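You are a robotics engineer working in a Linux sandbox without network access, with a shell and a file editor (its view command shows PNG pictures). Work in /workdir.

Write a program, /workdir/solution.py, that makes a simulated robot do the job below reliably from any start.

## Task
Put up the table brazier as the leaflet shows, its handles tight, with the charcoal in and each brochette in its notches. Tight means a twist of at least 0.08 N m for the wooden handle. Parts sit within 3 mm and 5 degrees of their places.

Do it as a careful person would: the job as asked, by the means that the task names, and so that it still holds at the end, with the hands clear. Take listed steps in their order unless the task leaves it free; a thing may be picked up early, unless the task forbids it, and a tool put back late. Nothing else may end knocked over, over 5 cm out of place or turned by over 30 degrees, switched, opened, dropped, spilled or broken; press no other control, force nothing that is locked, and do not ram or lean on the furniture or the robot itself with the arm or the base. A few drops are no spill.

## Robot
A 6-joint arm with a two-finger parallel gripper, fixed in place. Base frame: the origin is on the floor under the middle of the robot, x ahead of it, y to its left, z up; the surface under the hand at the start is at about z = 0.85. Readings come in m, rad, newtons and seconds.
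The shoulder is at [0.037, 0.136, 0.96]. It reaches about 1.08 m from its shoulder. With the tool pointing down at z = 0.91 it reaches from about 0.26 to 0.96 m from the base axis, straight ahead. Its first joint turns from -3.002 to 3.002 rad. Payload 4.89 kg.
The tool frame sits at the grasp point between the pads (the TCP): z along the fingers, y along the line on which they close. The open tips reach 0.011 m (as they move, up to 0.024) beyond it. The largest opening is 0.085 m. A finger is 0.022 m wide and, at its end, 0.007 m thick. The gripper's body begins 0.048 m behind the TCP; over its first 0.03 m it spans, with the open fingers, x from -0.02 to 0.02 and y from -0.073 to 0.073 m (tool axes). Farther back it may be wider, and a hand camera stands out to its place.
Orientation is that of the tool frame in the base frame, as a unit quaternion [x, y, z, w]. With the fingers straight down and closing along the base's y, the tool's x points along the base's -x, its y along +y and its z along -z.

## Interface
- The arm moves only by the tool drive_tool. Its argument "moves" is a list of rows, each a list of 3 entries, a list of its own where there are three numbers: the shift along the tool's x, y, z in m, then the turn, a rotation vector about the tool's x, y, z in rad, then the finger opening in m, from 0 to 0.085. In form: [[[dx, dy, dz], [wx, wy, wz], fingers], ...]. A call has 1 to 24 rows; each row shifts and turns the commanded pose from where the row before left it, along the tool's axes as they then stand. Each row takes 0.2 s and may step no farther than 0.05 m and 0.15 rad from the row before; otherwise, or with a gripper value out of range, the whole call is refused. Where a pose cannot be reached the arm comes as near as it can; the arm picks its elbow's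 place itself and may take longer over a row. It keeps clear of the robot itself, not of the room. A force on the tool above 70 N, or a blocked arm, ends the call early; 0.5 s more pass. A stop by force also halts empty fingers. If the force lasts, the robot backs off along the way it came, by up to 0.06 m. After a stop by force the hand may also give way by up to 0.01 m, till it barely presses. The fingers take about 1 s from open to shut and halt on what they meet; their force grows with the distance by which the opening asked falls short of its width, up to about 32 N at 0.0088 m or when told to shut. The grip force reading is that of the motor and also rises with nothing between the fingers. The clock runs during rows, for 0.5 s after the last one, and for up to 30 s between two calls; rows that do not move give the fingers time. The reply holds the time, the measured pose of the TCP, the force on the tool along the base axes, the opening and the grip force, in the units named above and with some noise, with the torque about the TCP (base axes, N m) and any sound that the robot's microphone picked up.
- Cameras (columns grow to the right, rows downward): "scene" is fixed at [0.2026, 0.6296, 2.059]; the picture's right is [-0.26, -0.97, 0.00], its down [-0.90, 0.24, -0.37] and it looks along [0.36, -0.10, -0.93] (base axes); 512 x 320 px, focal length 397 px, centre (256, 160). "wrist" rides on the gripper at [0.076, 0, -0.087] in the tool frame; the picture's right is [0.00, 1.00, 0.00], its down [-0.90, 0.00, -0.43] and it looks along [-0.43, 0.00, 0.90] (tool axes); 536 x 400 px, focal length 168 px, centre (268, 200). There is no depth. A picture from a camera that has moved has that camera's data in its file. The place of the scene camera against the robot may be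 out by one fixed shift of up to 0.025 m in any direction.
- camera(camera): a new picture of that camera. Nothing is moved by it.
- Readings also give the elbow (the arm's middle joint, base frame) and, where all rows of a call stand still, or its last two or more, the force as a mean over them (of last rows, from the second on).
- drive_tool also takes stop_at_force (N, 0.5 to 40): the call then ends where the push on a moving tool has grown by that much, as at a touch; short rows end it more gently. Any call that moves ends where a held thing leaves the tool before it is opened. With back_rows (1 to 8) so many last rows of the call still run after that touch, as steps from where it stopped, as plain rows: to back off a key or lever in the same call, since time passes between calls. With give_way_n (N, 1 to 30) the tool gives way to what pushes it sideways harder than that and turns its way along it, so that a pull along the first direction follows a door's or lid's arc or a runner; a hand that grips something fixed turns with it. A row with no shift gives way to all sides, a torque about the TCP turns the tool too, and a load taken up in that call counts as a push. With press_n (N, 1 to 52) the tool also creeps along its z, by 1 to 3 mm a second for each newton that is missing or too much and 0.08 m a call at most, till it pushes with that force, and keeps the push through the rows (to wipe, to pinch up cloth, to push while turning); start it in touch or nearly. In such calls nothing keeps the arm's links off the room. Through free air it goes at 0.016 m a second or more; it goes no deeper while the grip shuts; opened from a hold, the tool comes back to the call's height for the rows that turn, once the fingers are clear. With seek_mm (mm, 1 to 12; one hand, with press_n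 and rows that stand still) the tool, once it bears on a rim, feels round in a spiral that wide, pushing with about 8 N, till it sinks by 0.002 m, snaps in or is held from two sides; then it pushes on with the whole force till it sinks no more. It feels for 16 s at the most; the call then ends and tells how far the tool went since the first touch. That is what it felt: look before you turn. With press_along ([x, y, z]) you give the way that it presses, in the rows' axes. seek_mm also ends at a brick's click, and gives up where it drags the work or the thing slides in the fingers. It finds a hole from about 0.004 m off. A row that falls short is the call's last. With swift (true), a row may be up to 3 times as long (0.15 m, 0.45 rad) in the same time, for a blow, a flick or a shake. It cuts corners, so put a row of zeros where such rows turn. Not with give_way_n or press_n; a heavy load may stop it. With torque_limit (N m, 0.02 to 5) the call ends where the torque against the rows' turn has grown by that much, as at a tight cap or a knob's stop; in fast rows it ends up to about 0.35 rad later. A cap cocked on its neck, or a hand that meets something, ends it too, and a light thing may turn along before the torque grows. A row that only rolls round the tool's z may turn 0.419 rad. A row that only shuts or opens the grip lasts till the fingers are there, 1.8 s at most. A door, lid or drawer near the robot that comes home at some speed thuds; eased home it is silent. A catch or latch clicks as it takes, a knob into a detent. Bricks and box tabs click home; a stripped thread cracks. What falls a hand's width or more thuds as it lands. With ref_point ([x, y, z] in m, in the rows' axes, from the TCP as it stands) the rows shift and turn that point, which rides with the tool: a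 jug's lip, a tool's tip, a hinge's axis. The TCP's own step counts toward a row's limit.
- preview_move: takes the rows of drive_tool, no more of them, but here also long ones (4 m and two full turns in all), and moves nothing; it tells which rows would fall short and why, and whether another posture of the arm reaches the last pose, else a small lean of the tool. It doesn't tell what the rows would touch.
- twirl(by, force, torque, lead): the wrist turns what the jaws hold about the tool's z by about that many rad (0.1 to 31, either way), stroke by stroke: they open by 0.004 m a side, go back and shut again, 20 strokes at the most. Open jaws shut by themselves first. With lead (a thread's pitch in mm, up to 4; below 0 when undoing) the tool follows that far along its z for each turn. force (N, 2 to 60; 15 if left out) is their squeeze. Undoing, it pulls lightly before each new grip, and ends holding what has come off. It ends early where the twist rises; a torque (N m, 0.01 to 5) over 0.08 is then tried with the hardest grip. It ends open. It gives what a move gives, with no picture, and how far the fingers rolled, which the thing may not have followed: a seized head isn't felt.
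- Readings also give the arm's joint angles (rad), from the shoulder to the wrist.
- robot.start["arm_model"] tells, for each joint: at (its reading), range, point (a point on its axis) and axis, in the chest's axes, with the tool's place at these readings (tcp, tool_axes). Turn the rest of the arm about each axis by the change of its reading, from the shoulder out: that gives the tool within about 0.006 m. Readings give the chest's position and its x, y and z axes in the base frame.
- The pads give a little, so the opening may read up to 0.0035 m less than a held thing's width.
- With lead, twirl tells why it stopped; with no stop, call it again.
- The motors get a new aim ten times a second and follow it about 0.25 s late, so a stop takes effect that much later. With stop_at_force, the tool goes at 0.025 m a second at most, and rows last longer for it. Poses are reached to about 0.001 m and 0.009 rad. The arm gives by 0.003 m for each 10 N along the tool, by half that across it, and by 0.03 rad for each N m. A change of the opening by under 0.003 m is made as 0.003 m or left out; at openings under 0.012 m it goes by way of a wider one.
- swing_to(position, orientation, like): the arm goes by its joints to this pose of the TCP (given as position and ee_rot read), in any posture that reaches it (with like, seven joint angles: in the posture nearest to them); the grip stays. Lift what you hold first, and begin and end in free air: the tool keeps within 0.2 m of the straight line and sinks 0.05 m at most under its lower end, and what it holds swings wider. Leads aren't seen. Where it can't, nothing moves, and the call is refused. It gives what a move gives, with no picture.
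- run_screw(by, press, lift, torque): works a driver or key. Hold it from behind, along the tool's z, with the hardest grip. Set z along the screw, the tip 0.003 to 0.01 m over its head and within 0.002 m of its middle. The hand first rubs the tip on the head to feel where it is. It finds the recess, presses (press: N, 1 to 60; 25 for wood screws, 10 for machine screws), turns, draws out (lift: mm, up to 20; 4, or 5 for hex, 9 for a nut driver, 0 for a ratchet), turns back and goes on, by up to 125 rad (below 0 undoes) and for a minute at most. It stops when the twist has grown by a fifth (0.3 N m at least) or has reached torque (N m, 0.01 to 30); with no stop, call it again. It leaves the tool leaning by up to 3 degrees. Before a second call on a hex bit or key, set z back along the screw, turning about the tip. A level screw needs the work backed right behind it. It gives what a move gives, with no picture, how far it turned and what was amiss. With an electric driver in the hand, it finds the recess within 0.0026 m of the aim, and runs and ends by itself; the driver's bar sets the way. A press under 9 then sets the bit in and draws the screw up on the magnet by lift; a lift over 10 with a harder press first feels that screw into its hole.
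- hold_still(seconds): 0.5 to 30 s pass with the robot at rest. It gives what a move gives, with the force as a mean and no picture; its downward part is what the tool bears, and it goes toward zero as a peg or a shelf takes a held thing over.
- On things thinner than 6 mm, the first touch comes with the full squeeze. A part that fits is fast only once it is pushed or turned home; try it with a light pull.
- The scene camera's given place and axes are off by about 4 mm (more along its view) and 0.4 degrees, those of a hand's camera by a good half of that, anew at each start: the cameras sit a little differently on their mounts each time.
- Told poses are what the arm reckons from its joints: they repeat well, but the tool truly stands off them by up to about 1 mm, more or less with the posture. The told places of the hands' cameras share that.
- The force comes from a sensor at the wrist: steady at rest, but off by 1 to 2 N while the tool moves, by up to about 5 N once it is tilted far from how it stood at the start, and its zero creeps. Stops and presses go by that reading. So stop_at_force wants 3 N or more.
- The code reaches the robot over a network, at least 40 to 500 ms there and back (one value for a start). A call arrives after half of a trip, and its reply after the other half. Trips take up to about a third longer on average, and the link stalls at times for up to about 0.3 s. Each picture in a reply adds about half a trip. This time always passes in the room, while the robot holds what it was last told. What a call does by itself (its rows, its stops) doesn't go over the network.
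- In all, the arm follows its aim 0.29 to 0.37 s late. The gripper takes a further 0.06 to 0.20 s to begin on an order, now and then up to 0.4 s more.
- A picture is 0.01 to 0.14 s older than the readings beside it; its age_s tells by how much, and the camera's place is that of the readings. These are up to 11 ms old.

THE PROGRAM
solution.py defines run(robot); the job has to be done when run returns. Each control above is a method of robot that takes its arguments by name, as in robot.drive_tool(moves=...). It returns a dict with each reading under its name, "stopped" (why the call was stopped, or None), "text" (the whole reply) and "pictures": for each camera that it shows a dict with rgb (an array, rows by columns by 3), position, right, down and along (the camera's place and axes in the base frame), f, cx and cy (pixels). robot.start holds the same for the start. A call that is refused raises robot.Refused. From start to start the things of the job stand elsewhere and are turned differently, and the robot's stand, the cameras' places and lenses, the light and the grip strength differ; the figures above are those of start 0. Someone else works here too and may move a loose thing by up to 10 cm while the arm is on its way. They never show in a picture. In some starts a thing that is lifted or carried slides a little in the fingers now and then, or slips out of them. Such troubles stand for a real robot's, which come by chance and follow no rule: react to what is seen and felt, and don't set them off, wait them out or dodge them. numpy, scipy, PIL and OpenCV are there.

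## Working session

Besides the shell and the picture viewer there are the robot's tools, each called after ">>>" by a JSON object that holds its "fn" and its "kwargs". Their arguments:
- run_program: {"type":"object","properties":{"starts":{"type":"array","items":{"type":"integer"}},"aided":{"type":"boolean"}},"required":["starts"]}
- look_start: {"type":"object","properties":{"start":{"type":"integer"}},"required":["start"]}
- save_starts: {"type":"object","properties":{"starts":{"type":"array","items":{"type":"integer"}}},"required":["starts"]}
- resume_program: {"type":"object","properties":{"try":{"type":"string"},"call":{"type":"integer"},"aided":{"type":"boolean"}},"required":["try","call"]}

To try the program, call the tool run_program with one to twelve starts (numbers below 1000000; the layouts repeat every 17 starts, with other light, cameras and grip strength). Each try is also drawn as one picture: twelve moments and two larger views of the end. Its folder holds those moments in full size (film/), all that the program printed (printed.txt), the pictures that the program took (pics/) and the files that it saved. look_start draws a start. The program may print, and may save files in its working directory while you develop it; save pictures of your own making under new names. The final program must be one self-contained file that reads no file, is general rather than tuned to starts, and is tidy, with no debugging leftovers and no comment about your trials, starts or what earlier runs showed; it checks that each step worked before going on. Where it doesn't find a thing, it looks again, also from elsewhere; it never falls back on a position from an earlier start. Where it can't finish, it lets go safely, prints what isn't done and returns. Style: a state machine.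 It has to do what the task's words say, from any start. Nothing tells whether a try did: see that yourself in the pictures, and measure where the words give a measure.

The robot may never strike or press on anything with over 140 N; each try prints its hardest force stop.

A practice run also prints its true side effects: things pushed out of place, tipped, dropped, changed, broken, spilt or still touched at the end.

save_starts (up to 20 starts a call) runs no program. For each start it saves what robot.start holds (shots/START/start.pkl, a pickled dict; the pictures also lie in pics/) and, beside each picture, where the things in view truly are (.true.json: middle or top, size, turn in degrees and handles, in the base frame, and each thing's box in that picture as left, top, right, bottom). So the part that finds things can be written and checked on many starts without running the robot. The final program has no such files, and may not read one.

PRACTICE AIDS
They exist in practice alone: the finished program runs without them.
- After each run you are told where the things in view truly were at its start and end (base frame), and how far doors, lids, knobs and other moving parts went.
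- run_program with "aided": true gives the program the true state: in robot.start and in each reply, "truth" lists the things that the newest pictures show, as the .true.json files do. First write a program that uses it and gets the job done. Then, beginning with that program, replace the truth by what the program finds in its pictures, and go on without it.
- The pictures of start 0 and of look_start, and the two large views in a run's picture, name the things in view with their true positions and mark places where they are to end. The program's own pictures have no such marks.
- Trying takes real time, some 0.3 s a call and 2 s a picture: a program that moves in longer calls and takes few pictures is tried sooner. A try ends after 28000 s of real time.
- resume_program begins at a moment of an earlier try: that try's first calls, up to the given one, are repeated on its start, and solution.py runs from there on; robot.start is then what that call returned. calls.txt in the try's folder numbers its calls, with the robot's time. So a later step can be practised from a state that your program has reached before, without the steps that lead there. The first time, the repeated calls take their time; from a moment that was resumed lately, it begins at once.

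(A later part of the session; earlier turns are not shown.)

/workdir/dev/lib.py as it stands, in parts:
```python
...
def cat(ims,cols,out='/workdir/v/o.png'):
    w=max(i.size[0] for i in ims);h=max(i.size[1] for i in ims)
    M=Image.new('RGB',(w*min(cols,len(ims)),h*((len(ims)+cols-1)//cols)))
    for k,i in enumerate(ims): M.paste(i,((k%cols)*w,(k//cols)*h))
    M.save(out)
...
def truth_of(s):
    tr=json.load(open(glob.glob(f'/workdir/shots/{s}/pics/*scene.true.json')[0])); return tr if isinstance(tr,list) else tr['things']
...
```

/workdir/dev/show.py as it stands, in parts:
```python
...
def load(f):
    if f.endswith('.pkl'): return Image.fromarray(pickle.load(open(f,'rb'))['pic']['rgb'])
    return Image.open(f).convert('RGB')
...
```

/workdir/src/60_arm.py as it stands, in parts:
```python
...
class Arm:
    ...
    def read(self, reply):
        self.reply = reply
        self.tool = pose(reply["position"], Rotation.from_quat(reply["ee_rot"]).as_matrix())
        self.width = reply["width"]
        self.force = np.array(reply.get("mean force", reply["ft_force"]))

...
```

```bash
cd /workdir && cat src/90_job.py; cat dev/hook.py dev/drop.py dev/stop.py dev/build.sh dev/ed.py
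```

```text
# ---------------------------------------------------------------- the job

FREE_STRIDE, LADEN_STRIDE, NEAR_STRIDE = 0.045, 0.028, 0.008
TOUCH = 4  # newtons
TWIST = 0.2  # newton metres
PITCH = 1.25  # millimetres
MOST_OFFSET, MOST_TILT = 2.6 * MM, 4.3 * DEG  # of a part in its place
MOST_SETBACKS, MOST_PLANS = 11, 24  # for any one step
SURVEYS = (((-0.13, 0.04), (-0.42, -0.21, 0, 0.22, 0.46), 0.26, 0),
           ((-0.25, -0.08, 0.1), (-0.5, -0.3, -0.1, 0.1, 0.3, 0.52), 0.22, 2.6),
           ((-0.22, -0.04, 0.13), (-0.45, -0.27, -0.09, 0.09, 0.27, 0.45), 0.2, -1.5))


class Setback(Exception):
    """Something did not go as planned."""


class Lost(Setback):
    """A part is not where it should be."""


class Cornered(Setback):
    """A part lies where the fingers cannot get round it."""


State = enum.Enum("State", "LOCATE CALIBRATE SURVEY CHOOSE SEARCH EXAMINE DRAG PICK CARRY SET TIGHTEN RELEASE "
                           "CHECK RECOVER REVIEW FINISH DONE")


class Job:
    """The state machine; each state has a method of its name that returns the next state."""

    def __init__(self, robot):
        self.robot = robot
        self.arm = Arm(robot)
        self.home = self.arm.tool
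        self.site = None
        self.step = None
        self.part = None
        self.plan = None
        self.taken = None
        self.hold = None
        self.views = []
        self.failed = []
        self.doubted = []
        self.reviews = {FIRST_BROCHETTE: (CHARCOAL, END, NOTCHED_SIDE), None: BROCHETTES}
        self.setbacks = collections.Counter()
        self.plans = collections.Counter()

    # ------------------------------------------------------------ moving and looking

    def route(self):
        if self.hold is None:
            return Route(self.arm.chain, self.site.room(), self.arm.opening)
        return Route(self.arm.chain, self.site.room(self.part), self.arm.width, Thing(self.part.shape, self.hold))

    def planner(self):
        return Planner(self.arm.chain, self.site.room(self.part), self.part.kind, self.failed)

    def move(self, path, stride, **options):
        if not self.arm.follow(path, stride, **options):
            raise Setback(f"the arm did not get through ({self.arm.reply['stopped'] or 'out of reach'})")

    def travel(self, tools):
        """Goes round everything to the first of the tool poses that can be reached; tells if there was one."""
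        route = self.route()
        legs = next(filter(None, (route.plan(self.arm.aim, tool) for tool in tools)), [])
        for leg in legs:
            self.move(leg, FREE_STRIDE if self.hold is None else LADEN_STRIDE)
        return bool(legs)

    def look_at(self, points, distance, earlier=(), yaw=None):
        """A list with a view of the points from a new side, or an empty one if there is no way to get it."""
        eyes = [view.eye for view in earlier]
        tools = viewpoints(self.route(), self.arm.opening, self.arm.aim, points, distance, eyes, yaw)
        return [self.arm.look()] if self.travel(itertools.islice(tools, 8)) else []

    def look_over(self, at, xs, ys, distance=0.26, yaw=0):
        """Views from above of patches of the table, along the axes of a pose on the board."""
        patches = [grid(at @ shift(x, y, 0.01), (-0.08, 0.08), (-0.12, 0.12), 0.04)
                   for k, x in enumerate(xs) for y in ys[::(-1) ** k]]
        views = [view for patch in patches for view in self.look_at(patch, distance, yaw=yaw)]
        if not views:
            raise Setback("there is no view of that part of the table")
        return views

    def study(self, part, earlier=()):
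        """Two close views of a part, each from a new side."""
        points = carry(part.pose, part.shape.skin)
        views = []
        for _ in range(2):
            views += self.look_at(points[::max(1, len(points) // 60)], 0.135 + 0.35 * part.shape.radius, [*earlier, *views])
        if not views:
            raise Setback(f"there is no view of the {part.kind.name}")
        return views

    # ------------------------------------------------------------ getting to know the work place

    def locate(self):
        """Finds the board in the scene picture, then the frame with the hand camera."""
        self.arm.grip(WIDE_OPEN)
        scene = View(self.robot.camera(camera="scene")["pictures"]["scene"])
        guesses = board_guesses(scene)[:3]
        self.site = Site(guesses[self.setbacks[None] % len(guesses)][1])
        self.views = self.look_over(self.site.board.pose, (-0.03,), (-0.08, 0.08))
        if not self.site.find_frame(self.views, 0.06):
            raise Setback("the frame is not to be seen")
        return State.CALIBRATE

    def calibrate(self):
        """Fits the frame and the camera's mount together; a touch on the frame's floor gives the height."""
        arm, frame, views = self.arm, self.site.frame, self.views
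        for y, yaw in ((-0.07, 0), (-0.07, 2.2), (0.07, 0.4), (0.07, -1.8)):
            views += self.look_at(grid(frame.pose @ shift(0, y, 0.002), (-0.05, 0.05), (-0.08, 0.08), 0.02), 0.17, yaw=yaw)
        self.site.lay(fit(FRAME, frame.pose, views, (), belief(10, (0.02, 0.02, 3)), recalibrate=True))
        arm.grip(0.03)
        touch = frame.pose @ shift(-0.02, -0.02, fingertip(arm.opening)) @ DOWNWARD
        if not self.travel([raised(touch, 0.015)]) or arm.feel(raised(touch, -0.015), TOUCH, 1 * MM):
            raise Setback("the frame's floor was not felt")
        rise = arm.tool[2, 3] - fingertip(arm.width) - frame.pose[2, 3]
        self.move([raised(touch, 0.05)], LADEN_STRIDE)
        for view in views:
            view.camera = view.camera @ inverse(CAMERA_MOUNT) @ shift(z=-rise) @ CAMERA_MOUNT
        firmness = belief((10, 10, 0.05), (0.02, 0.02, 3))
        self.site.lay(fit(FRAME, raised(frame.pose, rise), views, (), firmness, recalibrate=True))
        arm.correction = inverse(views[0].told) @ views[0].camera
        return State.SURVEY

    def survey(self):
        """Looks over the whole board and the table round it for the loose parts, each time from elsewhere."""
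        site = self.site
        self.arm.grip(WIDE_OPEN)
        xs, ys, distance, yaw = SURVEYS[site.surveys % len(SURVEYS)]
        views = self.look_over(site.board.pose, xs, ys, distance, yaw)
        site.surveys += 1
        site.take_white(views)
        site.track(views)
        site.audit(views)
        for kind in KINDS:
            site.find(kind, views, grid(site.board.pose, (-0.36, 0.24), (-0.62, 0.68), 4 * MM))
        return State.CHOOSE

    def search(self):
        """Looks for a part round where it was last, and else all over the table."""
        site, lost = self.site, self.part
        if lost is None:
            return State.SURVEY
        site.parts.remove(lost)
        self.part = None
        self.arm.grip(WIDE_OPEN)
        around = pose((*lost.middle[:2], site.board.pose[2, 3]), site.board.pose[:3, :3])
        views = self.look_over(around, (-0.07, 0.07), (-0.08, 0.08), 0.22)
        site.track(views)
        site.find(lost.kind, views, grid(around, (-0.17, 0.17), (-0.17, 0.17), 4 * MM))
        return State.SURVEY if site.missing(lost.kind) else State.CHOOSE

    # ------------------------------------------------------------ one part after the other

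    def choose(self):
        """Takes the first step that is not done, and the handiest part for it."""
        self.step = next(iter(self.site.undone()), None)
        if self.step in self.reviews:
            return State.REVIEW
        if self.step is None:
            return State.FINISH
        seat, kind = self.site.seat(self.step), STEPS[self.step].kind

        def effort(part):
            distance, (x, y, z) = part.misfit(seat)[0], carry(inverse(self.site.frame.pose), part.middle)
            in_the_way = abs(x) < 0.075 and abs(y) < 0.18 and z > 0
            return distance > 0.025, not in_the_way, part.setbacks, part.tilt(seat) > 0.3, distance

        self.part = min((part for part in self.site.parts if part.kind is kind and part.step is None), key=effort, default=None)
        if self.part is None:
            raise Lost(f"one {kind.name} is missing")
        return State.EXAMINE

    def examine(self):
        """Measures how the part lies and plans what to do with it."""
        part = self.part
        self.plans[self.step] += 1
        if self.plans[self.step] > MOST_PLANS:
            return State.FINISH
        self.views = self.study(part)
        self.site.track(self.views)
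        seat = self.site.seat(self.step)
        if self.site.measure(part, self.views, seat if part.misfit(seat)[0] < 6 * MM else None) < LEAST_MERIT:
            raise Lost(f"the {part.kind.name} is not where it was")
        planner = self.planner()
        self.plan = planner.plan(part.pose, seat, part.kind.rests)
        if self.plan.cost == np.inf:
            self.plan = planner.spill(part.pose)
        if self.plan.cost == np.inf:
            raise Cornered(f"there is no way to take the {part.kind.name}")
        return State.PICK

    def drag(self):
        """Presses lightly on the part with the shut fingers and slides it to where there is more room."""
        arm, part = self.arm, self.part
        drags = list(itertools.islice(self.planner().drags(part.pose), 3))
        if not drags:
            raise Setback(f"there is no way to shift the {part.kind.name}")
        tool, way = drags[(part.setbacks - 1) % len(drags)]
        arm.grip(0)
        if not self.travel([raised(tool, APPROACH)]) or arm.feel(raised(tool, -10 * MM), TOUCH):
            raise Setback(f"the fingers do not get onto the {part.kind.name}")
        start = arm.tool[:3, 3]
        arm.follow([pose(way) @ arm.aim], 3 * MM, press_n=5)
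        part.pose = pose(0.93 * (arm.tool[:3, 3] - start) * (1, 1, 0)) @ part.pose
        self.move([raised(arm.tool, APPROACH)], NEAR_STRIDE)
        arm.grip(0.04)
        return State.EXAMINE

    def pick(self):
        """Comes up to the part, makes sure that it is still there, grips it and lifts it."""
        arm, part, grasp, stand = self.arm, self.part, self.plan.grasp, self.plan.pick
        part.pose = stand.at
        arm.grip(stand.opening)
        if not self.travel([backed_off(stand.tool)]):
            raise Setback(f"there is no way to the {part.kind.name}")
        if not self.site.confirm(part, arm.look(), self.views):
            raise Setback(f"the {part.kind.name} has been moved")
        tool = part.pose @ grasp.reach
        self.move([backed_off(tool, 0.8 * APPROACH), tool], 3 * MM, stop_at_force=7)
        arm.trim(tool)
        self.hold = self.taken = nudge(between(arm.tool, tool) * (1, 0, 1, 0, 1, 0)) @ inverse(grasp.tool)
        arm.grip(max(grasp.width - part.kind.squeeze, 0))
        if grasp.tip is not None:
            self.move([part.pose @ grasp.tip @ grasp.tool], 3 * MM)
        self.check_grip()
        if part.kind is KNOB and self.site.on_stud(part):
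            arm.twirl(by=-28, lead=-PITCH)
            arm.grip(0)
        way = self.site.way_out(part)
        if way.any():
            arm.feel(pose(way + 2 * MM * EZ) @ arm.aim, 7)
        self.move([raised(arm.aim, stand.lift + 6 * MM)], NEAR_STRIDE)
        return State.CARRY

    def holding(self):
        width = self.plan.grasp.width
        return max(width - 4.5 * MM, self.arm.opening + 1.2 * MM) < self.arm.width < width + 2.5 * MM

    def check_grip(self):
        if not self.holding():
            raise Setback(f"the {self.part.kind.name} is not in the fingers")

    def sight(self):
        """Looks at the part in the fingers and corrects the hold; returns where the part has to go."""
        self.check_grip()
        site, view, place = self.site, self.arm.look(), self.plan.place.at
        self.hold = site.held(self.part, self.taken, self.arm.width, view)
        self.part.pose = self.arm.tool @ self.hold
        return site.drift(site.bearer(self.step)[0], view) @ place if self.plan.final else place

    def carry(self):
        """Brings the part over its place."""
        self.sight()
        place = self.plan.place
        if not self.travel([raised(place.at, place.lift + 10 * MM) @ inverse(self.hold)]):
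            raise Setback(f"there is no way to carry the {self.part.kind.name}")
        return State.SET

    def lower(self, target):
        """Lines the held part up over the target and lowers it till it rests; returns how high it stays."""
        arm, seated = self.arm, target @ inverse(self.hold)
        self.move([raised(seated, self.plan.place.lift)], NEAR_STRIDE)
        arm.trim(raised(seated, self.plan.place.lift))
        if arm.feel(raised(arm.aim, seated[2, 3] + 10 * MM - arm.tool[2, 3]), TOUCH, 3 * MM):
            arm.trim(raised(seated, 10 * MM))
        beyond = 1.5 * MM if self.part.kind.round else 8 * MM
        arm.feel(raised(arm.aim, seated[2, 3] - beyond - arm.tool[2, 3]), TOUCH, 1 * MM)
        self.check_grip()
        return arm.tool[2, 3] - seated[2, 3]

    def set(self):
        """Sets the part down; if it catches on the way, lifts it and looks at it again."""
        arm, part = self.arm, self.part
        for _ in range(3):
            target = self.sight()
            height = self.lower(target)
            if height < part.kind.snag or not self.plan.final:
                part.pose = target if self.plan.final else self.site.room(part).settle(part.shape, target)
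                return State.TIGHTEN if part.kind is KNOB and self.plan.final else State.RELEASE
            self.move([raised(arm.aim, self.plan.place.lift + 10 * MM - height)], NEAR_STRIDE)
        raise Setback(f"the {part.kind.name} does not go into its place")

    def tighten(self):
        """Screws the handle down until its twist holds."""
        arm = self.arm
        for _ in range(3):
            arm.twirl(by=25, torque=TWIST, lead=PITCH)
            if "torque asked" in (arm.reply["stopped"] or ""):
                return State.RELEASE
        self.hold = None
        raise Setback("the handle does not get tight")

    def release(self):
        """Opens the fingers and draws them back."""
        arm = self.arm
        arm.grip(max(self.plan.place.opening, arm.opening))
        self.hold = None
        self.move([backed_off(arm.aim)], NEAR_STRIDE)
        return State.CHECK if self.plan.final else State.EXAMINE

    def check(self):
        """Looks whether the part has stayed in its place; a doubt is settled by more views."""
        site, part, views = self.site, self.part, []
        bearer = site.bearer(self.step)[0]
        for least in (SURE_MERIT, LEAST_MERIT):
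            views += site.register(self.study(part, views))
            if bearer is not site.frame:
                site.follow(bearer, views)
            merit = site.measure(part, views, site.seat(self.step))
            distance, angle = part.misfit(site.seat(self.step))
            leeway = MOST_OFFSET if part in self.doubted else min(part.kind.leeway + 0.3 * MM * part.setbacks, MOST_OFFSET)
            if merit > least and distance < leeway and angle < MOST_TILT:
                part.step, self.failed = self.step, []
                return State.CHOOSE
        if merit < LEAST_MERIT:
            raise Lost(f"the {part.kind.name} is gone from its place")
        raise Setback(f"the {part.kind.name} is off its place by {distance / MM:.1f} mm and {angle / DEG:.1f} degrees")

    # ------------------------------------------------------------ trouble, and the end

    def setback(self, state, trouble):
        """Counts a setback and picks the state that deals with it."""
        if state is State.FINISH:
            return State.DONE
        self.setbacks[self.step] += 1
        if self.part:
            self.part.setbacks += 1
        if state in (State.PICK, State.CARRY, State.SET):
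            self.failed.append(self.plan)
        if self.setbacks[self.step] > MOST_SETBACKS:
            return State.FINISH
        if self.step is None:
            return State.LOCATE if state is State.CALIBRATE else state
        return {Lost: State.SEARCH, Cornered: State.DRAG}.get(type(trouble), State.RECOVER)

    def recover(self):
        """Parks what the hand still holds on the table, or else gets the hand clear."""
        arm, part = self.arm, self.part
        if self.hold is not None and self.holding():
            parking = self.planner().parking(self.plan)
            if parking.cost < np.inf:
                self.plan = parking
                self.move([raised(arm.aim, 0.02)], NEAR_STRIDE)
                return State.CARRY
            self.put_down()
        dropped = self.hold is not None
        if dropped:
            part.pose = arm.tool @ self.hold
            arm.grip(self.plan.pick.opening)
            self.hold = None
        self.withdraw()
        if dropped:
            return State.SEARCH
        return State.CHOOSE if self.setbacks[self.step] % 3 else State.SURVEY

    def put_down(self):
        """Lowers what is held where it is, until it rests."""
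        points = carry(self.arm.tool @ self.hold, self.part.shape.skin)
        self.arm.feel(raised(self.arm.aim, -self.site.room(self.part).above(points).min() - 1 * MM), TOUCH, 3 * MM)

    def withdraw(self):
        """Draws the hand back if it is close to anything."""
        if self.site.room().clearance(carry(self.arm.tool, hand(self.arm.width).skin)) < 12 * MM:
            self.arm.follow([backed_off(self.arm.aim)], NEAR_STRIDE)

    def review(self):
        """Looks over the brazier before the brochettes cover it, and at the end; what seems to have
        moved is checked anew."""
        site = self.site
        self.arm.grip(WIDE_OPEN)
        views = site.register(self.look_over(site.frame.pose, (-0.06, 0.03), (-0.07, 0.07), 0.2))
        for part in site.parts:
            if part.kind in self.reviews[self.step] and part.step is not None and part not in self.doubted:
                seat = site.seat(part.step)
                merit = site.measure(part, views, seat)
                distance, angle = part.misfit(seat)
                if merit < LEAST_MERIT or distance > MOST_OFFSET or angle > MOST_TILT:
                    self.doubted.append(part)
                    self.part, self.step, part.step = part, part.step, None
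                    return State.CHECK
        del self.reviews[self.step]
        return State.CHOOSE

    def finish(self):
        """Lets go, takes the hand away and tells what is not done."""
        if self.hold is not None:
            self.put_down()
            self.arm.grip(self.plan.place.opening)
            self.hold = None
        undone = self.site.undone() if self.site else range(len(STEPS))
        print("not done: " + ", ".join(STEPS[step].kind.name for step in undone) if undone else "the brazier is put up")
        if self.site:
            self.withdraw()
            self.travel([raised(self.arm.aim, 0.08), self.home])
        return State.DONE


def run(robot):
    job = Job(robot)
    state = State.LOCATE
    while state is not State.DONE:
        try:
            state = getattr(job, state.name.lower())()
        except (Setback, robot.Refused, np.linalg.LinAlgError) as trouble:
            print(f"{state.name.lower()}: {trouble}")
            state = job.setback(state, trouble)


# ======== dev hook
import pickle,time,base64,zlib
np.set_printoptions(precision=1,suppress=True,linewidth=170)
LOG=[]; VERB=[]
def say(*a): VERB.append(' '.join(str(x) for x in a))
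class Counted:
    def __init__(s,r): s._r=r; s.calls=CALL0; s.start=r.start; s.Refused=r.Refused; s.truth=r.start.get('truth')
    def __getattr__(s,n):
        f=getattr(s._r,n)
        def g(**k):
            s.calls+=1; rep=f(**k)
            if rep.get('truth'): s.truth=rep['truth']
            if n!='camera' and rep.get('stopped'): say('   stop',s.calls,rep['stopped'][:45],np.array(rep['ft_force']))
            if n=='twirl': say('   twirl',rep.get('fingers rolled'),rep.get('strokes'),rep['position'][2],rep['wrist_torque'])
            if n!='camera' and 'ound' in rep['text'] : say('   text',s.calls,rep['text'][-200:])
            return rep
        return g
def truth_near(robot,p):
    c=[x for x in robot.truth or [] if p.kind.name in x['name'] and norm(np.array(x['centre'])-p.middle)<0.025]
    return min(c,key=lambda x:norm(np.array(x['centre'])-p.middle),default=None)
def snap(job):
    st=job.site
    if st is None: return None
    return dict(board=st.board.pose,frame=st.frame.pose,white=st.white,surveyed=st.surveys,corr=job.arm.correction,aim=job.arm.aim,opening=job.arm.opening,
        parts=[(p.kind.name,p.pose,p.step,p.setbacks) for p in st.parts],part=st.parts.index(job.part) if job.part in st.parts else None,step=job.step,hold=job.hold,taken=job.taken,
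        plan=job.plan and job.plan.grasp and (job.plan.cost,tuple(job.plan.grasp),tuple(job.plan.pick),tuple(job.plan.place),job.plan.final))
def restore(job,d):
    K={k.name:k for k in KINDS}; st=job.site=Site(d['board']); st.frame.pose=d['frame']; st.white=d['white']; st.surveys=d['surveyed']
    job.arm.correction=d['corr']; job.arm.aim=d['aim']; job.arm.opening=d['opening']
    for n,p,s,b in d['parts']:
        q=Part(K[n],p); q.step=s; q.setbacks=b; st.parts.append(q)
    job.part=None if d['part'] is None else st.parts[d['part']]; job.step=d['step']; job.hold=d['hold']; job.taken=d.get('taken',d['hold'])
    if d['plan']: c,g,a,b,f=d['plan']; job.plan=Plan(c,next((x for k in ([job.part.kind] if job.part else KINDS) for x in k.grasps if np.allclose(x.reach,g[1]) and x.width==g[2]),Grasp(*g)),Stand(*a),Stand(*b),f)
RESUME=None; STOP=None; CALL0=0
def run(robot):
    t0=time.time(); robot=Counted(robot); job=Job(robot); state=State.LOCATE; cur=[state]
    if RESUME:
        name,d=pickle.loads(zlib.decompress(base64.b64decode(RESUME))); restore(job,d); state=State[name]
    look=job.arm.look
    def logged():
        pic=robot.camera(camera='wrist')['pictures']['wrist']; a=job.arm
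        LOG.append(dict(kind='look',call=robot.calls,state=cur[0].name,pic={k:v for k,v in pic.items() if k!='rgb'},png=cv2.imencode('.png',np.asarray(pic['rgb']))[1],tool=a.tool,width=a.width,snap=snap(job),truth=robot.truth))
        return View(pic,a.correction,Thing(hand(a.width,whole=False),a.tool))
    job.arm.look=logged
    held=Site.held
    def err(p):
        tr=truth_near(robot,p); f=job.site.frame.pose[:3,3]; off=np.r_[np.round((f[:2]-(.642,.365))/.025)*.025+(.642,.365),.892]-f
        return '' if tr is None else 'err %s t%s'%((p.middle+off-tr['centre'])*1e3,tr['tilt'])
    def held2(s,part,taken,width,view):
        r=held(s,part,taken,width,view); d=between(inverse(taken),inverse(r)); P=job.arm.tool@r
        say('   held',robot.calls,d[:3]*1e3,d[3:5]/DEG,'sup %.2f w %.1f f %.0f'%(support(part.shape,P,[view],s.things(part)),width*1e3,job.arm.reply['finger_force']),err(Part(part.kind,P)))
        return r
    Site.held=held2
    lower=job.lower
    def lower2(target):
        h=lower(target); P=job.arm.tool@job.hold; say('   lower',robot.calls,'h %.1f'%(h*1e3),'drift',(target[:3,3]-job.plan.place.at[:3,3])*1e3,'off',(P[:2,3]-target[:2,3])*1e3); return h
    job.lower=lower2
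    try:
        while state is not State.DONE:
            cur[0]=state; LOG.append(dict(kind='state',call=robot.calls,state=state.name,snap=snap(job)))
            if STOP and STOP(job,state): break
            was=state
            try: state=getattr(job,state.name.lower())()
            except (Setback,robot.Refused) as e:
                print(robot.calls,'step',job.step,state.name,str(e)[:110]); say('!!',robot.calls,state.name,e); state=job.setback(state,e) if hasattr(job,'setback') else State.RECOVER
                continue
            p=job.part
            if was is State.EXAMINE:
                pl=job.plan; say(robot.calls,'step',job.step,p.kind.name,carry(inverse(job.site.board.pose),p.middle)*1e3,'tilt %.0f'%(angle_between(p.pose[:3,2],EZ)/DEG),'merit %.2f'%job.site.merit(p.kind,p.pose,job.views,job.site.things(p)),'plan %.1f lean %d final %d'%(pl.cost,angle_between(pl.pick.tool[:3,2],-EZ)/DEG,pl.final),err(p),'t %.0f'%(time.time()-t0))
            if was is State.CHECK:
                seat=job.site.frame.pose@STEPS[job.step].seat; FR0=shift(*np.round((job.site.frame.pose[:2,3]-(.642,.365))/.025)*.025+(.642,.365),.892); tr=truth_near(robot,p); fr=FR0
                say('   check',robot.calls,(p.middle-carry(seat,p.shape.middle))*1e3,'%.1f'%(p.misfit(seat)[1]/DEG),'grate' if p.kind is CHARCOAL else '',(job.site.seat(job.step)[:2,3]-seat[:2,3])*1e3 if p.kind is CHARCOAL else '','true',tr and (np.array(tr['centre'])-carry(fr@STEPS[job.step].seat,p.shape.middle))*1e3,tr and tr.get('tilt'))
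            if was is State.REVIEW: say('review',robot.calls,state.name,job.step,[(q.step,round(q.misfit(job.site.seat(q.step))[0]*1e3,1),round(q.misfit(job.site.seat(q.step))[1]/DEG)) for q in job.site.parts if q.step is not None and q.step>1 and (q.step>13)==(p.kind in BROCHETTES)])
            if was is State.DRAG: say('drag',robot.calls)
            if was is State.SURVEY: say('survey',robot.calls,[(k.name,job.site.missing(k)) for k in KINDS if job.site.missing(k)],job.site.frame.pose[:3,3]*1e3,'t %.0f'%(time.time()-t0))
    finally:
        print('end',robot.calls,'undone',job.site and job.site.undone(),'t %.0f'%(time.time()-t0))
        pickle.dump(LOG,open('log.pkl','wb')); open('verbose.txt','w').write('\n'.join(VERB)+'\n')


# ======== dev: drop things on purpose at random moments
import random
_move=Job.move; _pick=Job.pick; _D=dict(seen=set(),left=None,rng=None)
def _pick2(self):
    r=_D['rng']=_D['rng'] or random.Random(repr(self.robot.start['position'])+SEED); _D['left']=None
    if self.step not in _D['seen'] and self.plan.final:
        _D['seen'].add(self.step)
        if r.random()<(PLATE if 8<=self.step<=11 else OTHER): _D['left']=r.choice([r.uniform(.015,.08),r.uniform(.05,.25),r.uniform(.05,.4)])
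    return _pick(self)
def _move2(self,path,stride,**o):
    if self.hold is None or _D['left'] is None: return _move(self,path,stride,**o)
    fine=[blend(a,b,k/8) for a,b in zip([self.arm.aim]+list(path),path) for k in range(1,9)]
    d=np.cumsum([norm(a[:3,3]-b[:3,3]) for a,b in zip([self.arm.aim]+fine,fine)])
    if d[-1]<_D['left']: _D['left']-=d[-1]; return _move(self,path,stride,**o)
    _move(self,fine[:int(np.searchsorted(d,_D['left']))+1],stride,**o); _D['left']=None
    a=self.arm; was=a.opening; at=carry(inverse(self.site.board.pose)@a.tool@self.hold,self.part.shape.middle)
    a.grip(a.width+.008); a.follow([raised(a.aim,.012)],.004); a.grip(was)
    raise Setback('DROP at %s'%(at*1e3).astype(int))
Job.move=_move2; Job.pick=_pick2
SEED='a'; PLATE=.6; OTHER=.1

STOP=lambda job,state: job.step is not None and job.step>=12
#!/bin/bash
# build.sh [hook files...]
cd /workdir; cat src/*.py "$@" > solution.py; python3 -c "import ast;ast.parse(open('solution.py').read())" && wc -l solution.py
def sub(f,a,b):
    s=open(f).read(); assert s.count(a)==1,(f,a,s.count(a)); open(f,'w').write(s.replace(a,b))
def cut(f,a,b,new):
    s=open(f).read(); i=s.index(a); j=s.index(b,i) if b else len(s); open(f,'w').write(s[:i]+new+s[j:])
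HEAD,SHAPE,MODELS,VISION,KINDS,ROOM,SEARCH,ARM,SITE,PLAN,JOB=sorted(__import__('glob').glob('/workdir/src/*.py'))
HOOK='/workdir/dev/hook.py'
```

```bash
cd /workdir && cat dev/lib.py dev/t54.py dev/t51.py dev/t52.py dev/t53.py; ls runs | tail -30; ls v/found | wc -l
```

```text
import glob,pickle,json,sys,time
for _f in sorted(glob.glob('/workdir/src/*.py')): exec(compile(open(_f).read(),_f,'exec'))
from PIL import Image, ImageDraw
np.set_printoptions(precision=4,suppress=True,linewidth=170)
def overlay(view,things,others=(),crop=None,s=2,gamma=0.75,label='',hand_too=False):
    I=Image.fromarray((255*(np.clip(view.image,0,255)/255.)**gamma).astype('u1'))
    crop=crop or (0,0,*I.size); I=I.crop(crop); I=I.resize((int(I.size[0]*s),int(I.size[1]*s)),Image.BICUBIC); d=ImageDraw.Draw(I)
    def dots(P,col):
        for u,w in (view.pixels(P)[0]+.5-crop[:2])*s: d.rectangle([u-.4,w-.4,u+.4,w+.4],fill=col)
    for t in things:
        tr=Tracing(t.shape,t.pose,view,[o for o in others if o is not t]); dots(carry(t.pose,tr.points),'cyan')
    if hand_too:
        g=view.gripper; dots(carry(g.pose,g.shape.shown(carry(inverse(g.pose),view.eye))[0]),'yellow')
    d.text((3,3),label,fill='red'); return I
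def cat(ims,cols,out='/workdir/v/o.png'):
    w=max(i.size[0] for i in ims);h=max(i.size[1] for i in ims)
    M=Image.new('RGB',(w*min(cols,len(ims)),h*((len(ims)+cols-1)//cols)))
    for k,i in enumerate(ims): M.paste(i,((k%cols)*w,(k//cols)*h))
    M.save(out)
def oldview(f,corr=HOME):
    d=pickle.load(open(f,'rb')); return View(d['pic'],corr,Thing(hand(d.get('width',0.085),False),pose(d['p'],d['R'])))
def truth_of(s):
    tr=json.load(open(glob.glob(f'/workdir/shots/{s}/pics/*scene.true.json')[0])); return tr if isinstance(tr,list) else tr['things']
def survey(s):
    d=pickle.load(open(f'/workdir/runs/009_start{s}/survey.pkl','rb'))
    vs=[View(v['pic'],HOME,Thing(hand(v['width'],False),v['tool'])) for v in d['views']]
    F=d['F'].copy(); dz=0.8922-F[2,3]; F[2,3]=0.8922; F[:3,:3]=np.eye(3)
    corr=inverse(CAMERA_MOUNT)@shift(z=-dz)@CAMERA_MOUNT
    for v in vs: v.camera=v.told@corr
    F=fit(FRAME,F,vs,(),belief((10,10,0.05),(0.02,0.02,3)),recalibrate=True)
    truth={}
    for v in d['views']:
        for t in v['truth']: truth[(t['name'],tuple(np.round(t['centre'],2)))]=t
    return F,[v for v,w in zip(vs,d['views']) if w['tag']=='S'],[v for v,w in zip(vs,d['views']) if w['tag']=='C'],list(truth.values())
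KN={k.name:k for k in KINDS}
def loadlog(run):
    return pickle.load(open(glob.glob(f'/workdir/runs/{run}/log.pkl')[0],'rb'))
def site_of(d):
    st=Site(d['board']); st.frame.pose=d['frame']; st.white=d['white']; st.surveys=d['surveyed']
    for n,p,s,b in d['parts']:
        q=Part(KN[n],p); q.step=s; q.setbacks=b; st.parts.append(q)
    return st
def view_of(e,corr=None):
    pic=dict(e['pic'],rgb=cv2.imdecode(e['png'],1))
    return View(pic,e['snap']['corr'] if corr is None else corr,Thing(hand(e['width'],False),e['tool']))
def looks(L,*states): return [e for e in L if e['kind']=='look' and (not states or e['state'] in states)]
def after(L,e): return next((x for x in L if x['kind']=='state' and x['call']>=e['call']),e)
exec(open('/workdir/dev/lib.py').read())
L=loadlog('024_start4'); E=looks(L); st=site_of(E[-1]['snap']); B=inverse(st.board.pose)
def pick(target,want):
    best=max(E[8:],key=lambda e:-norm(carry(B,e['pic']['position'])-want)+.3*view_of(e).sees(carry(st.board.pose,target+np.array([[0,0,0],[0,.1,0],[0,-.1,0],[0,0,.1]]))).mean()); return view_of(best),best['call']
ims=[]
for tg,w in (((.23,-.1,0),(.05,-.1,.2)),((.23,-.1,0),(.05,.15,.2)),((.23,-.3,0),(0,-.35,.25)),((.23,.15,0),(.05,0,.2))):
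    v,c=pick(np.array(tg),np.array(w)); I=overlay(v,[],s=1.6,label=str(c)); d=ImageDraw.Draw(I)
    for x,col in ((.2,'cyan'),(.24,'yellow')):
        P=carry(st.board.pose,[(x,y,-.012) for y in np.arange(-.5,.4,.005)]); q,ok=v.pixels(P)
        for k,(u,w_) in enumerate((q+.5)*1.6):
            if ok[k]:
                d.point((u,w_),fill=col)
                if k%20==0 and x==.2: d.text((u,w_),str(int(-500+k*5)),fill='red')
    ims.append(I)
cat(ims,2)
exec(open('/workdir/dev/t45.py').read().split("if __name__")[0])
run,call=sys.argv[1],int(sys.argv[2]); L=loadlog(run)
e,E,nx=next(x for x in episodes(L,'SEARCH') if x[0]['call']==call); d=e['snap']; st=site_of(d); lost=st.parts.pop(d['part']); B=inverse(st.board.pose); kind=lost.kind
vs=[view_of(x) for x in E]; around=pose((*lost.middle[:2],st.board.pose[2,3]),st.board.pose[:3,:3]); print('lost at',carry(B,lost.middle)*1e3)
_scan=scan; ALL=[]
def scan(*a):
    t=time.time(); r=_scan(*a); print('scan %.0fs'%(time.time()-t),len(r)); 
    for s,at in r[:7]: print('  %.2f'%s,carry(B@at,kind.shape.middle)*1e3,(B@at)[:3,2]*100)
    return r
_ref=st.refine
def ref(kind,starts,views,others,room):
    m,at=_ref(kind,starts,views,others,room); ALL.append((m,at)); print('    fit %.2f'%m,carry(B@at,kind.shape.middle)*1e3,(B@at)[:3,2]*100,len(views)); return m,at
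st.refine=ref
st.find(kind,vs,grid(around,(-.17,.17),(-.17,.17),4*MM))
m,at=max(ALL,key=lambda x:x[0]); T=Thing(kind.shape,at); ims=[]
for v in vs:
    u,w=v.pixels(T.middle)[0]; u=int(np.clip(u,150,386)); w=int(np.clip(w,110,290)); ims.append(overlay(v,[T],crop=(u-150,w-110,u+150,w+110),s=1.3))
cat(ims,4,f'/workdir/v/{sys.argv[3]}.png')
exec(open('/workdir/dev/lib.py').read())
k,n=int(sys.argv[1]),int(sys.argv[2])
for f in sorted(glob.glob('/workdir/v/found/*.pkl'))[k::n]:
    run,call,d,n0=pickle.load(open(f,'rb')); s=int(run.split('start')[1])
    if len(sys.argv)>3 and not any(w in f for w in sys.argv[3].split(',')): continue
    if s in(13,14): s=1
    ch=Chain(pickle.load(open(f'/workdir/shots/{s}/start.pkl','rb'))); st=site_of(d); B=inverse(st.board.pose)
    for p in st.parts[n0:]:
        n_=(B@p.pose)[:3,1]; c=carry(B,p.middle)*1e3
        if not p.kind.round and (abs(n_[2])<.1 and c[2]<32 or abs(n_[2])>.998 and (c[2]<-8 or c[0]<-60)) and len(sys.argv)<4: continue
        t=time.time(); P=Planner(ch,st.room(p),p.kind); step=next(i for i in st.undone() if STEPS[i].kind is p.kind); pl=P.plan(p.pose,st.seat(step),p.kind.rests); how='plan'
        if pl.cost==np.inf: pl=P.spill(p.pose); how='spill'
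        if pl.cost==np.inf: txt='NONE drags %d'%len(list(itertools.islice(P.drags(p.pose),3)))
        else: txt='%s %.1f final %d w %.0f open %.0f slant %.0f rel %.0f tip %d to %s'%(how,pl.cost,pl.final,pl.grasp.width*1e3,pl.pick.opening*1e3,angle_between(pl.pick.tool[:3,2],-EZ)/DEG,np.arcsin(abs(pl.grasp.tool[1,1]))/DEG,pl.grasp.tip is not None,(carry(B,pl.place.at[:3,3])*1e3).astype(int))
        print(run.replace('_start',' '),call,p.kind.name[:5],c.astype(int),'tilt %.0f'%(angle_between(p.pose[:3,2],EZ)/DEG),txt,'%.0fs'%(time.time()-t),flush=True)
exec(open('/workdir/dev/lib.py').read())
np.set_printoptions(precision=1)
# t53 run calls... : looks with the current part overlaid
L=loadlog(sys.argv[1]); ims=[]
for c in map(int,sys.argv[2:]):
    e=min(looks(L),key=lambda e:abs(e['call']-c)); d=e['snap']; st=site_of(d); v=view_of(e); B=inverse(st.board.pose)
    p=st.parts[d['part']] if d['part'] is not None else None
    if p and d['hold'] is not None: p.pose=e['tool']@d['hold']
    u,w=v.pixels(p.middle)[0] if p else (268,200); u=int(np.clip(u,170,366)); w=int(np.clip(w,120,280))
    ims.append(overlay(v,[p] if p else [],st.things(p),crop=(u-170,w-120,u+170,w+120),s=1.25,label=f'{e["state"]} {e["call"]}'))
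    if p: print(e['call'],e['state'],carry(B,p.middle)*1e3,'x',(B@p.pose)[:3,0]*100,'up',(B@p.pose)[:3,2]*100,[(carry(B,x['centre'])*1e3,x['tilt']) for x in e['truth'] or [] if p.kind.name in x['name'] and norm(p.middle-x['centre'])<.07])
cat(ims,4)
018_start0
018_start1
018_start10
018_start11
018_start12
018_start13
018_start14
018_start15
018_start5
018_start6
018_start7
018_start8
019_start6
020_start7
021_start7
022_start7
023_start7
024_start1
024_start10
024_start12
024_start14
024_start15
024_start16
024_start4
024_start5
024_start6
024_start7
024_start8
024_start9
025_start8
57
```

```bash
cd /workdir && grep -n "paint" v/src024/40_kinds.py; cat runs/025_start8/printed.txt | head -40; cat dev/t45.py | head -40
```

```text
33:    paint: list                 # points in it, each lot with the colour that shows there
134:    paint = [(box((0,), (0,), range(-34, 35, 17)), colour), (box((0,), (0,), (-104, -86, -68)), WOOD)]
136:    return Kind(name, 2, shape, paint, attitudes(LYING, 360, 3), spins(24), list(brochette_grasps()),
140:def plate_kind(name, shape, painted, holders, offsets):
142:    paint = [(box(painted, (0,), (36, 48)), ENAMEL)]
144:    return Kind(name, 2, shape, paint, standing_or_flat, spins(2), list(plate_grasps(offsets)),
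596 step 11 PICK the arm did not get through (stopped in row 15: the held thing left the tool; the commanded pose is now the me
613 step 11 EXAMINE there is no way to take the notched side
633 step 11 EXAMINE there is no way to take the notched side
645 step 11 EXAMINE the notched side is not where it was
663 step 11 EXAMINE the notched side is not where it was
680 step 11 EXAMINE the notched side is not where it was
697 step 11 EXAMINE the notched side is not where it was
714 step 11 EXAMINE there is no way to take the notched side
725 step 11 EXAMINE there is no way to take the notched side
737 step 11 EXAMINE the notched side is not where it was
752 step 11 EXAMINE there is no way to take the notched side
765 step 11 EXAMINE there is no way to take the notched side
not done: notched side, handle, handle, kefta brochette, chicken brochette, pepper brochette, pepper brochette, chicken brochette, kefta brochette
end 766 undone [11, 12, 13, 14, 15, 16, 17, 18, 19] t 578
exec(open('/workdir/dev/lib.py').read())
np.set_printoptions(precision=1)
import os
def episodes(L,state):
    for i,e in enumerate(L):
        if e['kind']=='state' and e['state']==state and e['snap']:
            j=next((k for k in range(i+1,len(L)) if L[k]['kind']=='state'),len(L))
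            if j>i+1: yield e,L[i+1:j],(L[j] if j<len(L) else None)
if __name__=='__main__':
  rows=[]
  for run in sorted(glob.glob('/workdir/runs/024_start*'))[int(sys.argv[1])::2]:
    L=loadlog(os.path.basename(run))
    for e,E,nx in episodes(L,'CHECK'):
        d=e['snap']
        if not 8<=d['step']<=11: continue
        st=site_of(d); p=st.parts[d['part']]; vs=st.register([view_of(x) for x in E[:2]]); seat=st.seat(d['step']); o=st.things(p); room=st.room(p)
        FR0=shift(*np.round((st.frame.pose[:2,3]-(.642,.365))/.025)*.025+(.642,.365),.892)
        tr=min((x for y in E for x in y['truth'] if x['name']==p.kind.name),key=lambda x:norm(np.array(x['centre'])-p.middle),default=None)
        if tr is None: continue
        t=carry(inverse(FR0@STEPS[d['step']].seat),tr['centre'])-p.shape.middle
        def show(at):
            at=min((at@w for w in p.kind.twins),key=lambda w:norm(between(seat,w)[3:])); return '%s %4.1f'%((carry(inverse(seat)@at,p.shape.middle)-p.shape.middle)*1e3,between(seat,at)[3]/DEG)
        m,at=st.refine(p.kind,[p.pose],vs,o,room); m2=st.measure(p,vs,seat)
        edge=[abs(unit(v.eye-p.middle)@seat[:3,1]) for v in vs]
        print(run[-7:],d['step'],'true',t*1e3,tr['tilt'],'free %.2f'%m,show(at),'final %.2f'%m2,show(p.pose),'%.2f %.2f'%tuple(edge))
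```

```bash
cd /workdir && for d in runs/017_* runs/018_*; do echo "== $d"; grep -v "^not done" $d/printed.txt | cut -c1-90 | head -7; done
```

```text
== runs/017_start0
127 step 3 CARRY the arm did not get through (stopped in row 6: the held thing left the to
153 step 3 CARRY the arm did not get through (stopped in row 7: the held thing left the to
291 step 7 CARRY the arm did not get through (stopped in row 8: the held thing left the to
315 step 7 CARRY the arm did not get through (stopped in row 7: the held thing left the to
383 step 8 CHECK the end plate is off its place by 5.4 mm and 7.7 degrees
395 step 8 PICK the arm did not get through (stopped in row 8: the held thing left the too
541 step 12 CARRY the arm did not get through (stopped in row 5: the held thing left the t
== runs/017_start10
338 step 9 CARRY the arm did not get through (stopped in row 5: the held thing left the to
437 step 11 CHECK the notched side is off its place by 2.1 mm and 0.1 degrees
497 step 12 CARRY the arm did not get through (stopped in row 12: the held thing left the 
567 step 13 PICK the handle has been moved
572 step 13 EXAMINE the handle is not where it was
586 step 13 EXAMINE there is no way to take the handle
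629 step 13 EXAMINE there is no way to take the handle
== runs/017_start11
297 step 9 PICK the arm did not get through (stopped in row 7: the held thing left the too
373 step 10 CHECK the notched side is off its place by 1.6 mm and 8.0 degrees
385 step 10 PICK the arm did not get through (stopped in row 8: the held thing left the to
460 step 12 EXAMINE there is no way to take the handle
464 step 12 EXAMINE there is no way to take the handle
468 step 12 EXAMINE there is no way to take the handle
512 step 12 EXAMINE there is no way to take the handle
== runs/017_start12
87 step 1 PICK the arm did not get through (stopped in row 7: the held thing left the tool
367 step 10 SET the notched side does not go into its place
489 step 12 CARRY the arm did not get through (stopped in row 7: the held thing left the t
the brazier is put up
end 796 undone [] t 3199
== runs/017_start15
52 step 0 CARRY there is no way to carry the ash pan
74 step 0 CARRY there is no way to carry the ash pan
96 step 0 PICK the ash pan has been moved
148 step 0 CARRY there is no way to carry the ash pan
172 step 0 CARRY there is no way to carry the ash pan
199 step 0 CARRY there is no way to carry the ash pan
225 step 0 CARRY there is no way to carry the ash pan
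== runs/017_start16
98 step 2 EXAMINE the briquette is not where it was
the brazier is put up
end 687 undone [] t 3006
== runs/017_start2
48 step 0 PICK the ash pan has been moved
73 step 0 EXAMINE the ash pan is not where it was
95 step 0 CARRY the arm did not get through (stopped in row 4: the held thing left the too
330 step 7 CHECK the briquette is off its place by 3.0 mm and 10.3 degrees
368 step 7 CHECK the briquette is off its place by 3.1 mm and 10.2 degrees
464 step 10 CARRY the arm did not get through (stopped in row 5: the held thing left the t
775 step 15 PICK the arm did not get through (stopped in row 7: the held thing left the to
== runs/017_start3
253 step 7 CARRY the arm did not get through (stopped in row 15: the held thing left the t
420 step 11 CHECK the notched side is off its place by 2.0 mm and 0.1 degrees
592 step 15 PICK the arm did not get through (stopped in row 7: the held thing left the to
the brazier is put up
end 742 undone [] t 3070
== runs/017_start4
103 step 2 EXAMINE the briquette is not where it was
the brazier is put up
end 676 undone [] t 3126
== runs/017_start7
224 step 6 EXAMINE the briquette is not where it was
324 step 8 CHECK the end plate is off its place by 1.9 mm and 7.6 degrees
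the brazier is put up
end 727 undone [] t 2957
== runs/017_start8
338 step 9 CHECK the end plate is off its place by 1.3 mm and 4.6 degrees
the brazier is put up
end 707 undone [] t 2937
== runs/017_start9
231 step 6 EXAMINE the briquette is not where it was
the brazier is put up
end 689 undone [] t 2872
== runs/018_start0
295 step 9 CARRY dropped on purpose
401 step 11 CARRY dropped on purpose
the brazier is put up
end 731 undone [] t 3713
== runs/018_start1
198 step 6 EXAMINE there is no view of the briquette
228 step 7 EXAMINE there is no view of the briquette
228 step 7 EXAMINE there is no view of the briquette
228 step 7 EXAMINE there is no view of the briquette
268 step 7 EXAMINE there is no view of the briquette
268 step 7 EXAMINE there is no view of the briquette
268 step 7 EXAMINE there is no view of the briquette
== runs/018_start10
356 step 10 CARRY the arm did not get through (stopped in row 1: the held thing left the t
405 step 11 PICK the arm did not get through (stopped in row 7: the held thing left the to
451 step 11 CHECK the notched side is off its place by 2.0 mm and 0.1 degrees
the brazier is put up
end 759 undone [] t 4032
== runs/018_start11
161 step 4 CARRY the arm did not get through (stopped in row 11: the held thing left the t
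264 step 7 CARRY the arm did not get through (stopped in row 8: the held thing left the to
413 step 10 CHECK the notched side is off its place by 2.6 mm and 0.1 degrees
481 step 12 CARRY the arm did not get through (stopped in row 12: the held thing left the 
650 step 15 CHECK the chicken brochette is off its place by 1.9 mm and 0.1 degrees
772 step 19 CARRY the arm did not get through (stopped in row 6: the held thing left the t
the brazier is put up
== runs/018_start12
109 step 1 CHECK the grate is off its place by 1.9 mm and 0.3 degrees
252 step 6 CARRY the arm did not get through (stopped in row 7: the held thing left the to
346 step 8 CHECK the end plate is off its place by 1.9 mm and 7.1 degrees
389 step 9 CARRY dropped on purpose
493 step 11 CARRY dropped on purpose
539 step 11 CARRY the arm did not get through (stopped in row 16: the held thing left the 
564 step 11 CARRY the arm did not get through (stopped in row 10: the held thing left the 
== runs/018_start13
118 step 2 EXAMINE the briquette is not where it was
276 step 7 CARRY the arm did not get through (stopped in row 7: the held thing left the to
499 step 13 CARRY the arm did not get through (stopped in row 9: the held thing left the t
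the brazier is put up
end 728 undone [] t 3688
== runs/018_start14
47 step 0 PICK the ash pan has been moved
51 step 0 EXAMINE the ash pan is not where it was
540 step 15 PICK the chicken brochette is not in the fingers
the brazier is put up
end 694 undone [] t 3760
== runs/018_start15
119 step 1 CHECK the grate is off its place by 1.6 mm and 0.2 degrees
424 step 11 CHECK the notched side is off its place by 1.9 mm and 0.1 degrees
the brazier is put up
end 727 undone [] t 4010
== runs/018_start5
80 step 0 CHECK the ash pan is off its place by 2.3 mm and 0.8 degrees
421 step 11 CHECK the notched side is off its place by 1.0 mm and 6.2 degrees
454 step 11 SET the notched side does not go into its place
468 step 11 EXAMINE the notched side is not where it was
516 step 11 CHOOSE one notched side is missing
559 step 11 CHOOSE one notched side is missing
580 step 11 CHOOSE one notched side is missing
== runs/018_start6
232 step 7 PICK the arm did not get through (stopped in row 15: the force on the tool chan
240 step 7 PICK the arm did not get through (stopped in row 15: the force on the tool chan
251 step 7 PICK the arm did not get through (stopped in row 15: the force on the tool chan
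301 step 7 PICK the arm did not get through (stopped in row 14: the force on the tool chan
310 step 7 PICK the arm did not get through (stopped in row 15: the force on the tool chan
320 step 7 PICK the arm did not get through (stopped in row 15: the force on the tool chan
373 step 7 PICK the arm did not get through (stopped in row 14: the force on the tool chan
== runs/018_start7
336 step 9 CARRY dropped on purpose
377 step 9 PICK the end plate is not in the fingers
421 step 9 PICK the end plate is not in the fingers
443 step 9 PICK the end plate is not in the fingers
490 step 9 PICK the end plate is not in the fingers
515 step 9 PICK the end plate is not in the fingers
532 step 9 EXAMINE there is no way to take the end plate
== runs/018_start8
53 step 0 CARRY the arm did not get through (stopped in row 10: the held thing left the to
100 step 1 EXAMINE the grate is not where it was
335 step 9 CARRY dropped on purpose
433 step 10 CHECK the notched side is off its place by 2.1 mm and 0.1 degrees
475 step 11 CARRY dropped on purpose
520 step 11 PICK the notched side is not in the fingers
the brazier is put up
```

```bash
cd /workdir && python3 - <<'E'
exec(open('dev/lib.py').read())
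names=collections.Counter()
for s in range(17):
    try: tr=truth_of(s)
    except Exception as e: continue
    for t in tr: names[t['name']]+=1
print(names)
print(truth_of(0)[:3])
E
```

```text
Counter({'charcoal briquette': 102, 'end plate': 34, 'notched side': 34, 'brazier frame': 17, 'ash pan': 17, 'fire grate': 17, 'kefta brochette': 17, 'chicken brochette': 17, 'pepper brochette': 17})
[{'name': 'brazier frame', 'centre': [0.642, 0.365, 0.898], 'size': [0.352, 0.112, 0.072], 'yaw': -90.0, 'tilt': 0, 'foot_top_z': [0.862, 0.934], 'box': [244, 120, 355, 179]}, {'name': 'ash pan', 'centre': [0.581, 0.821, 0.87], 'size': [0.21, 0.085, 0.016], 'yaw': -162.0, 'tilt': 0, 'foot_top_z': [0.862, 0.878], 'box': [131, 172, 190, 245]}, {'name': 'fire grate', 'centre': [0.642, 0.665, 0.873], 'size': [0.21, 0.085, 0.022], 'yaw': 0.0, 'tilt': 0, 'foot_top_z': [0.862, 0.884], 'box': [187, 144, 228, 212]}]
```

```bash
cd /workdir && python3 - <<'E'
exec(open('dev/lib.py').read())
ims=[]
for s in (0,3,7,11):
    st=pickle.load(open(f'shots/{s}/start.pkl','rb')); I=Image.fromarray(np.asarray(st['pictures']['scene']['rgb'])); ims.append(I.resize((768,480),Image.BICUBIC))
cat(ims,2)
E
```

```text
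(no output)
```

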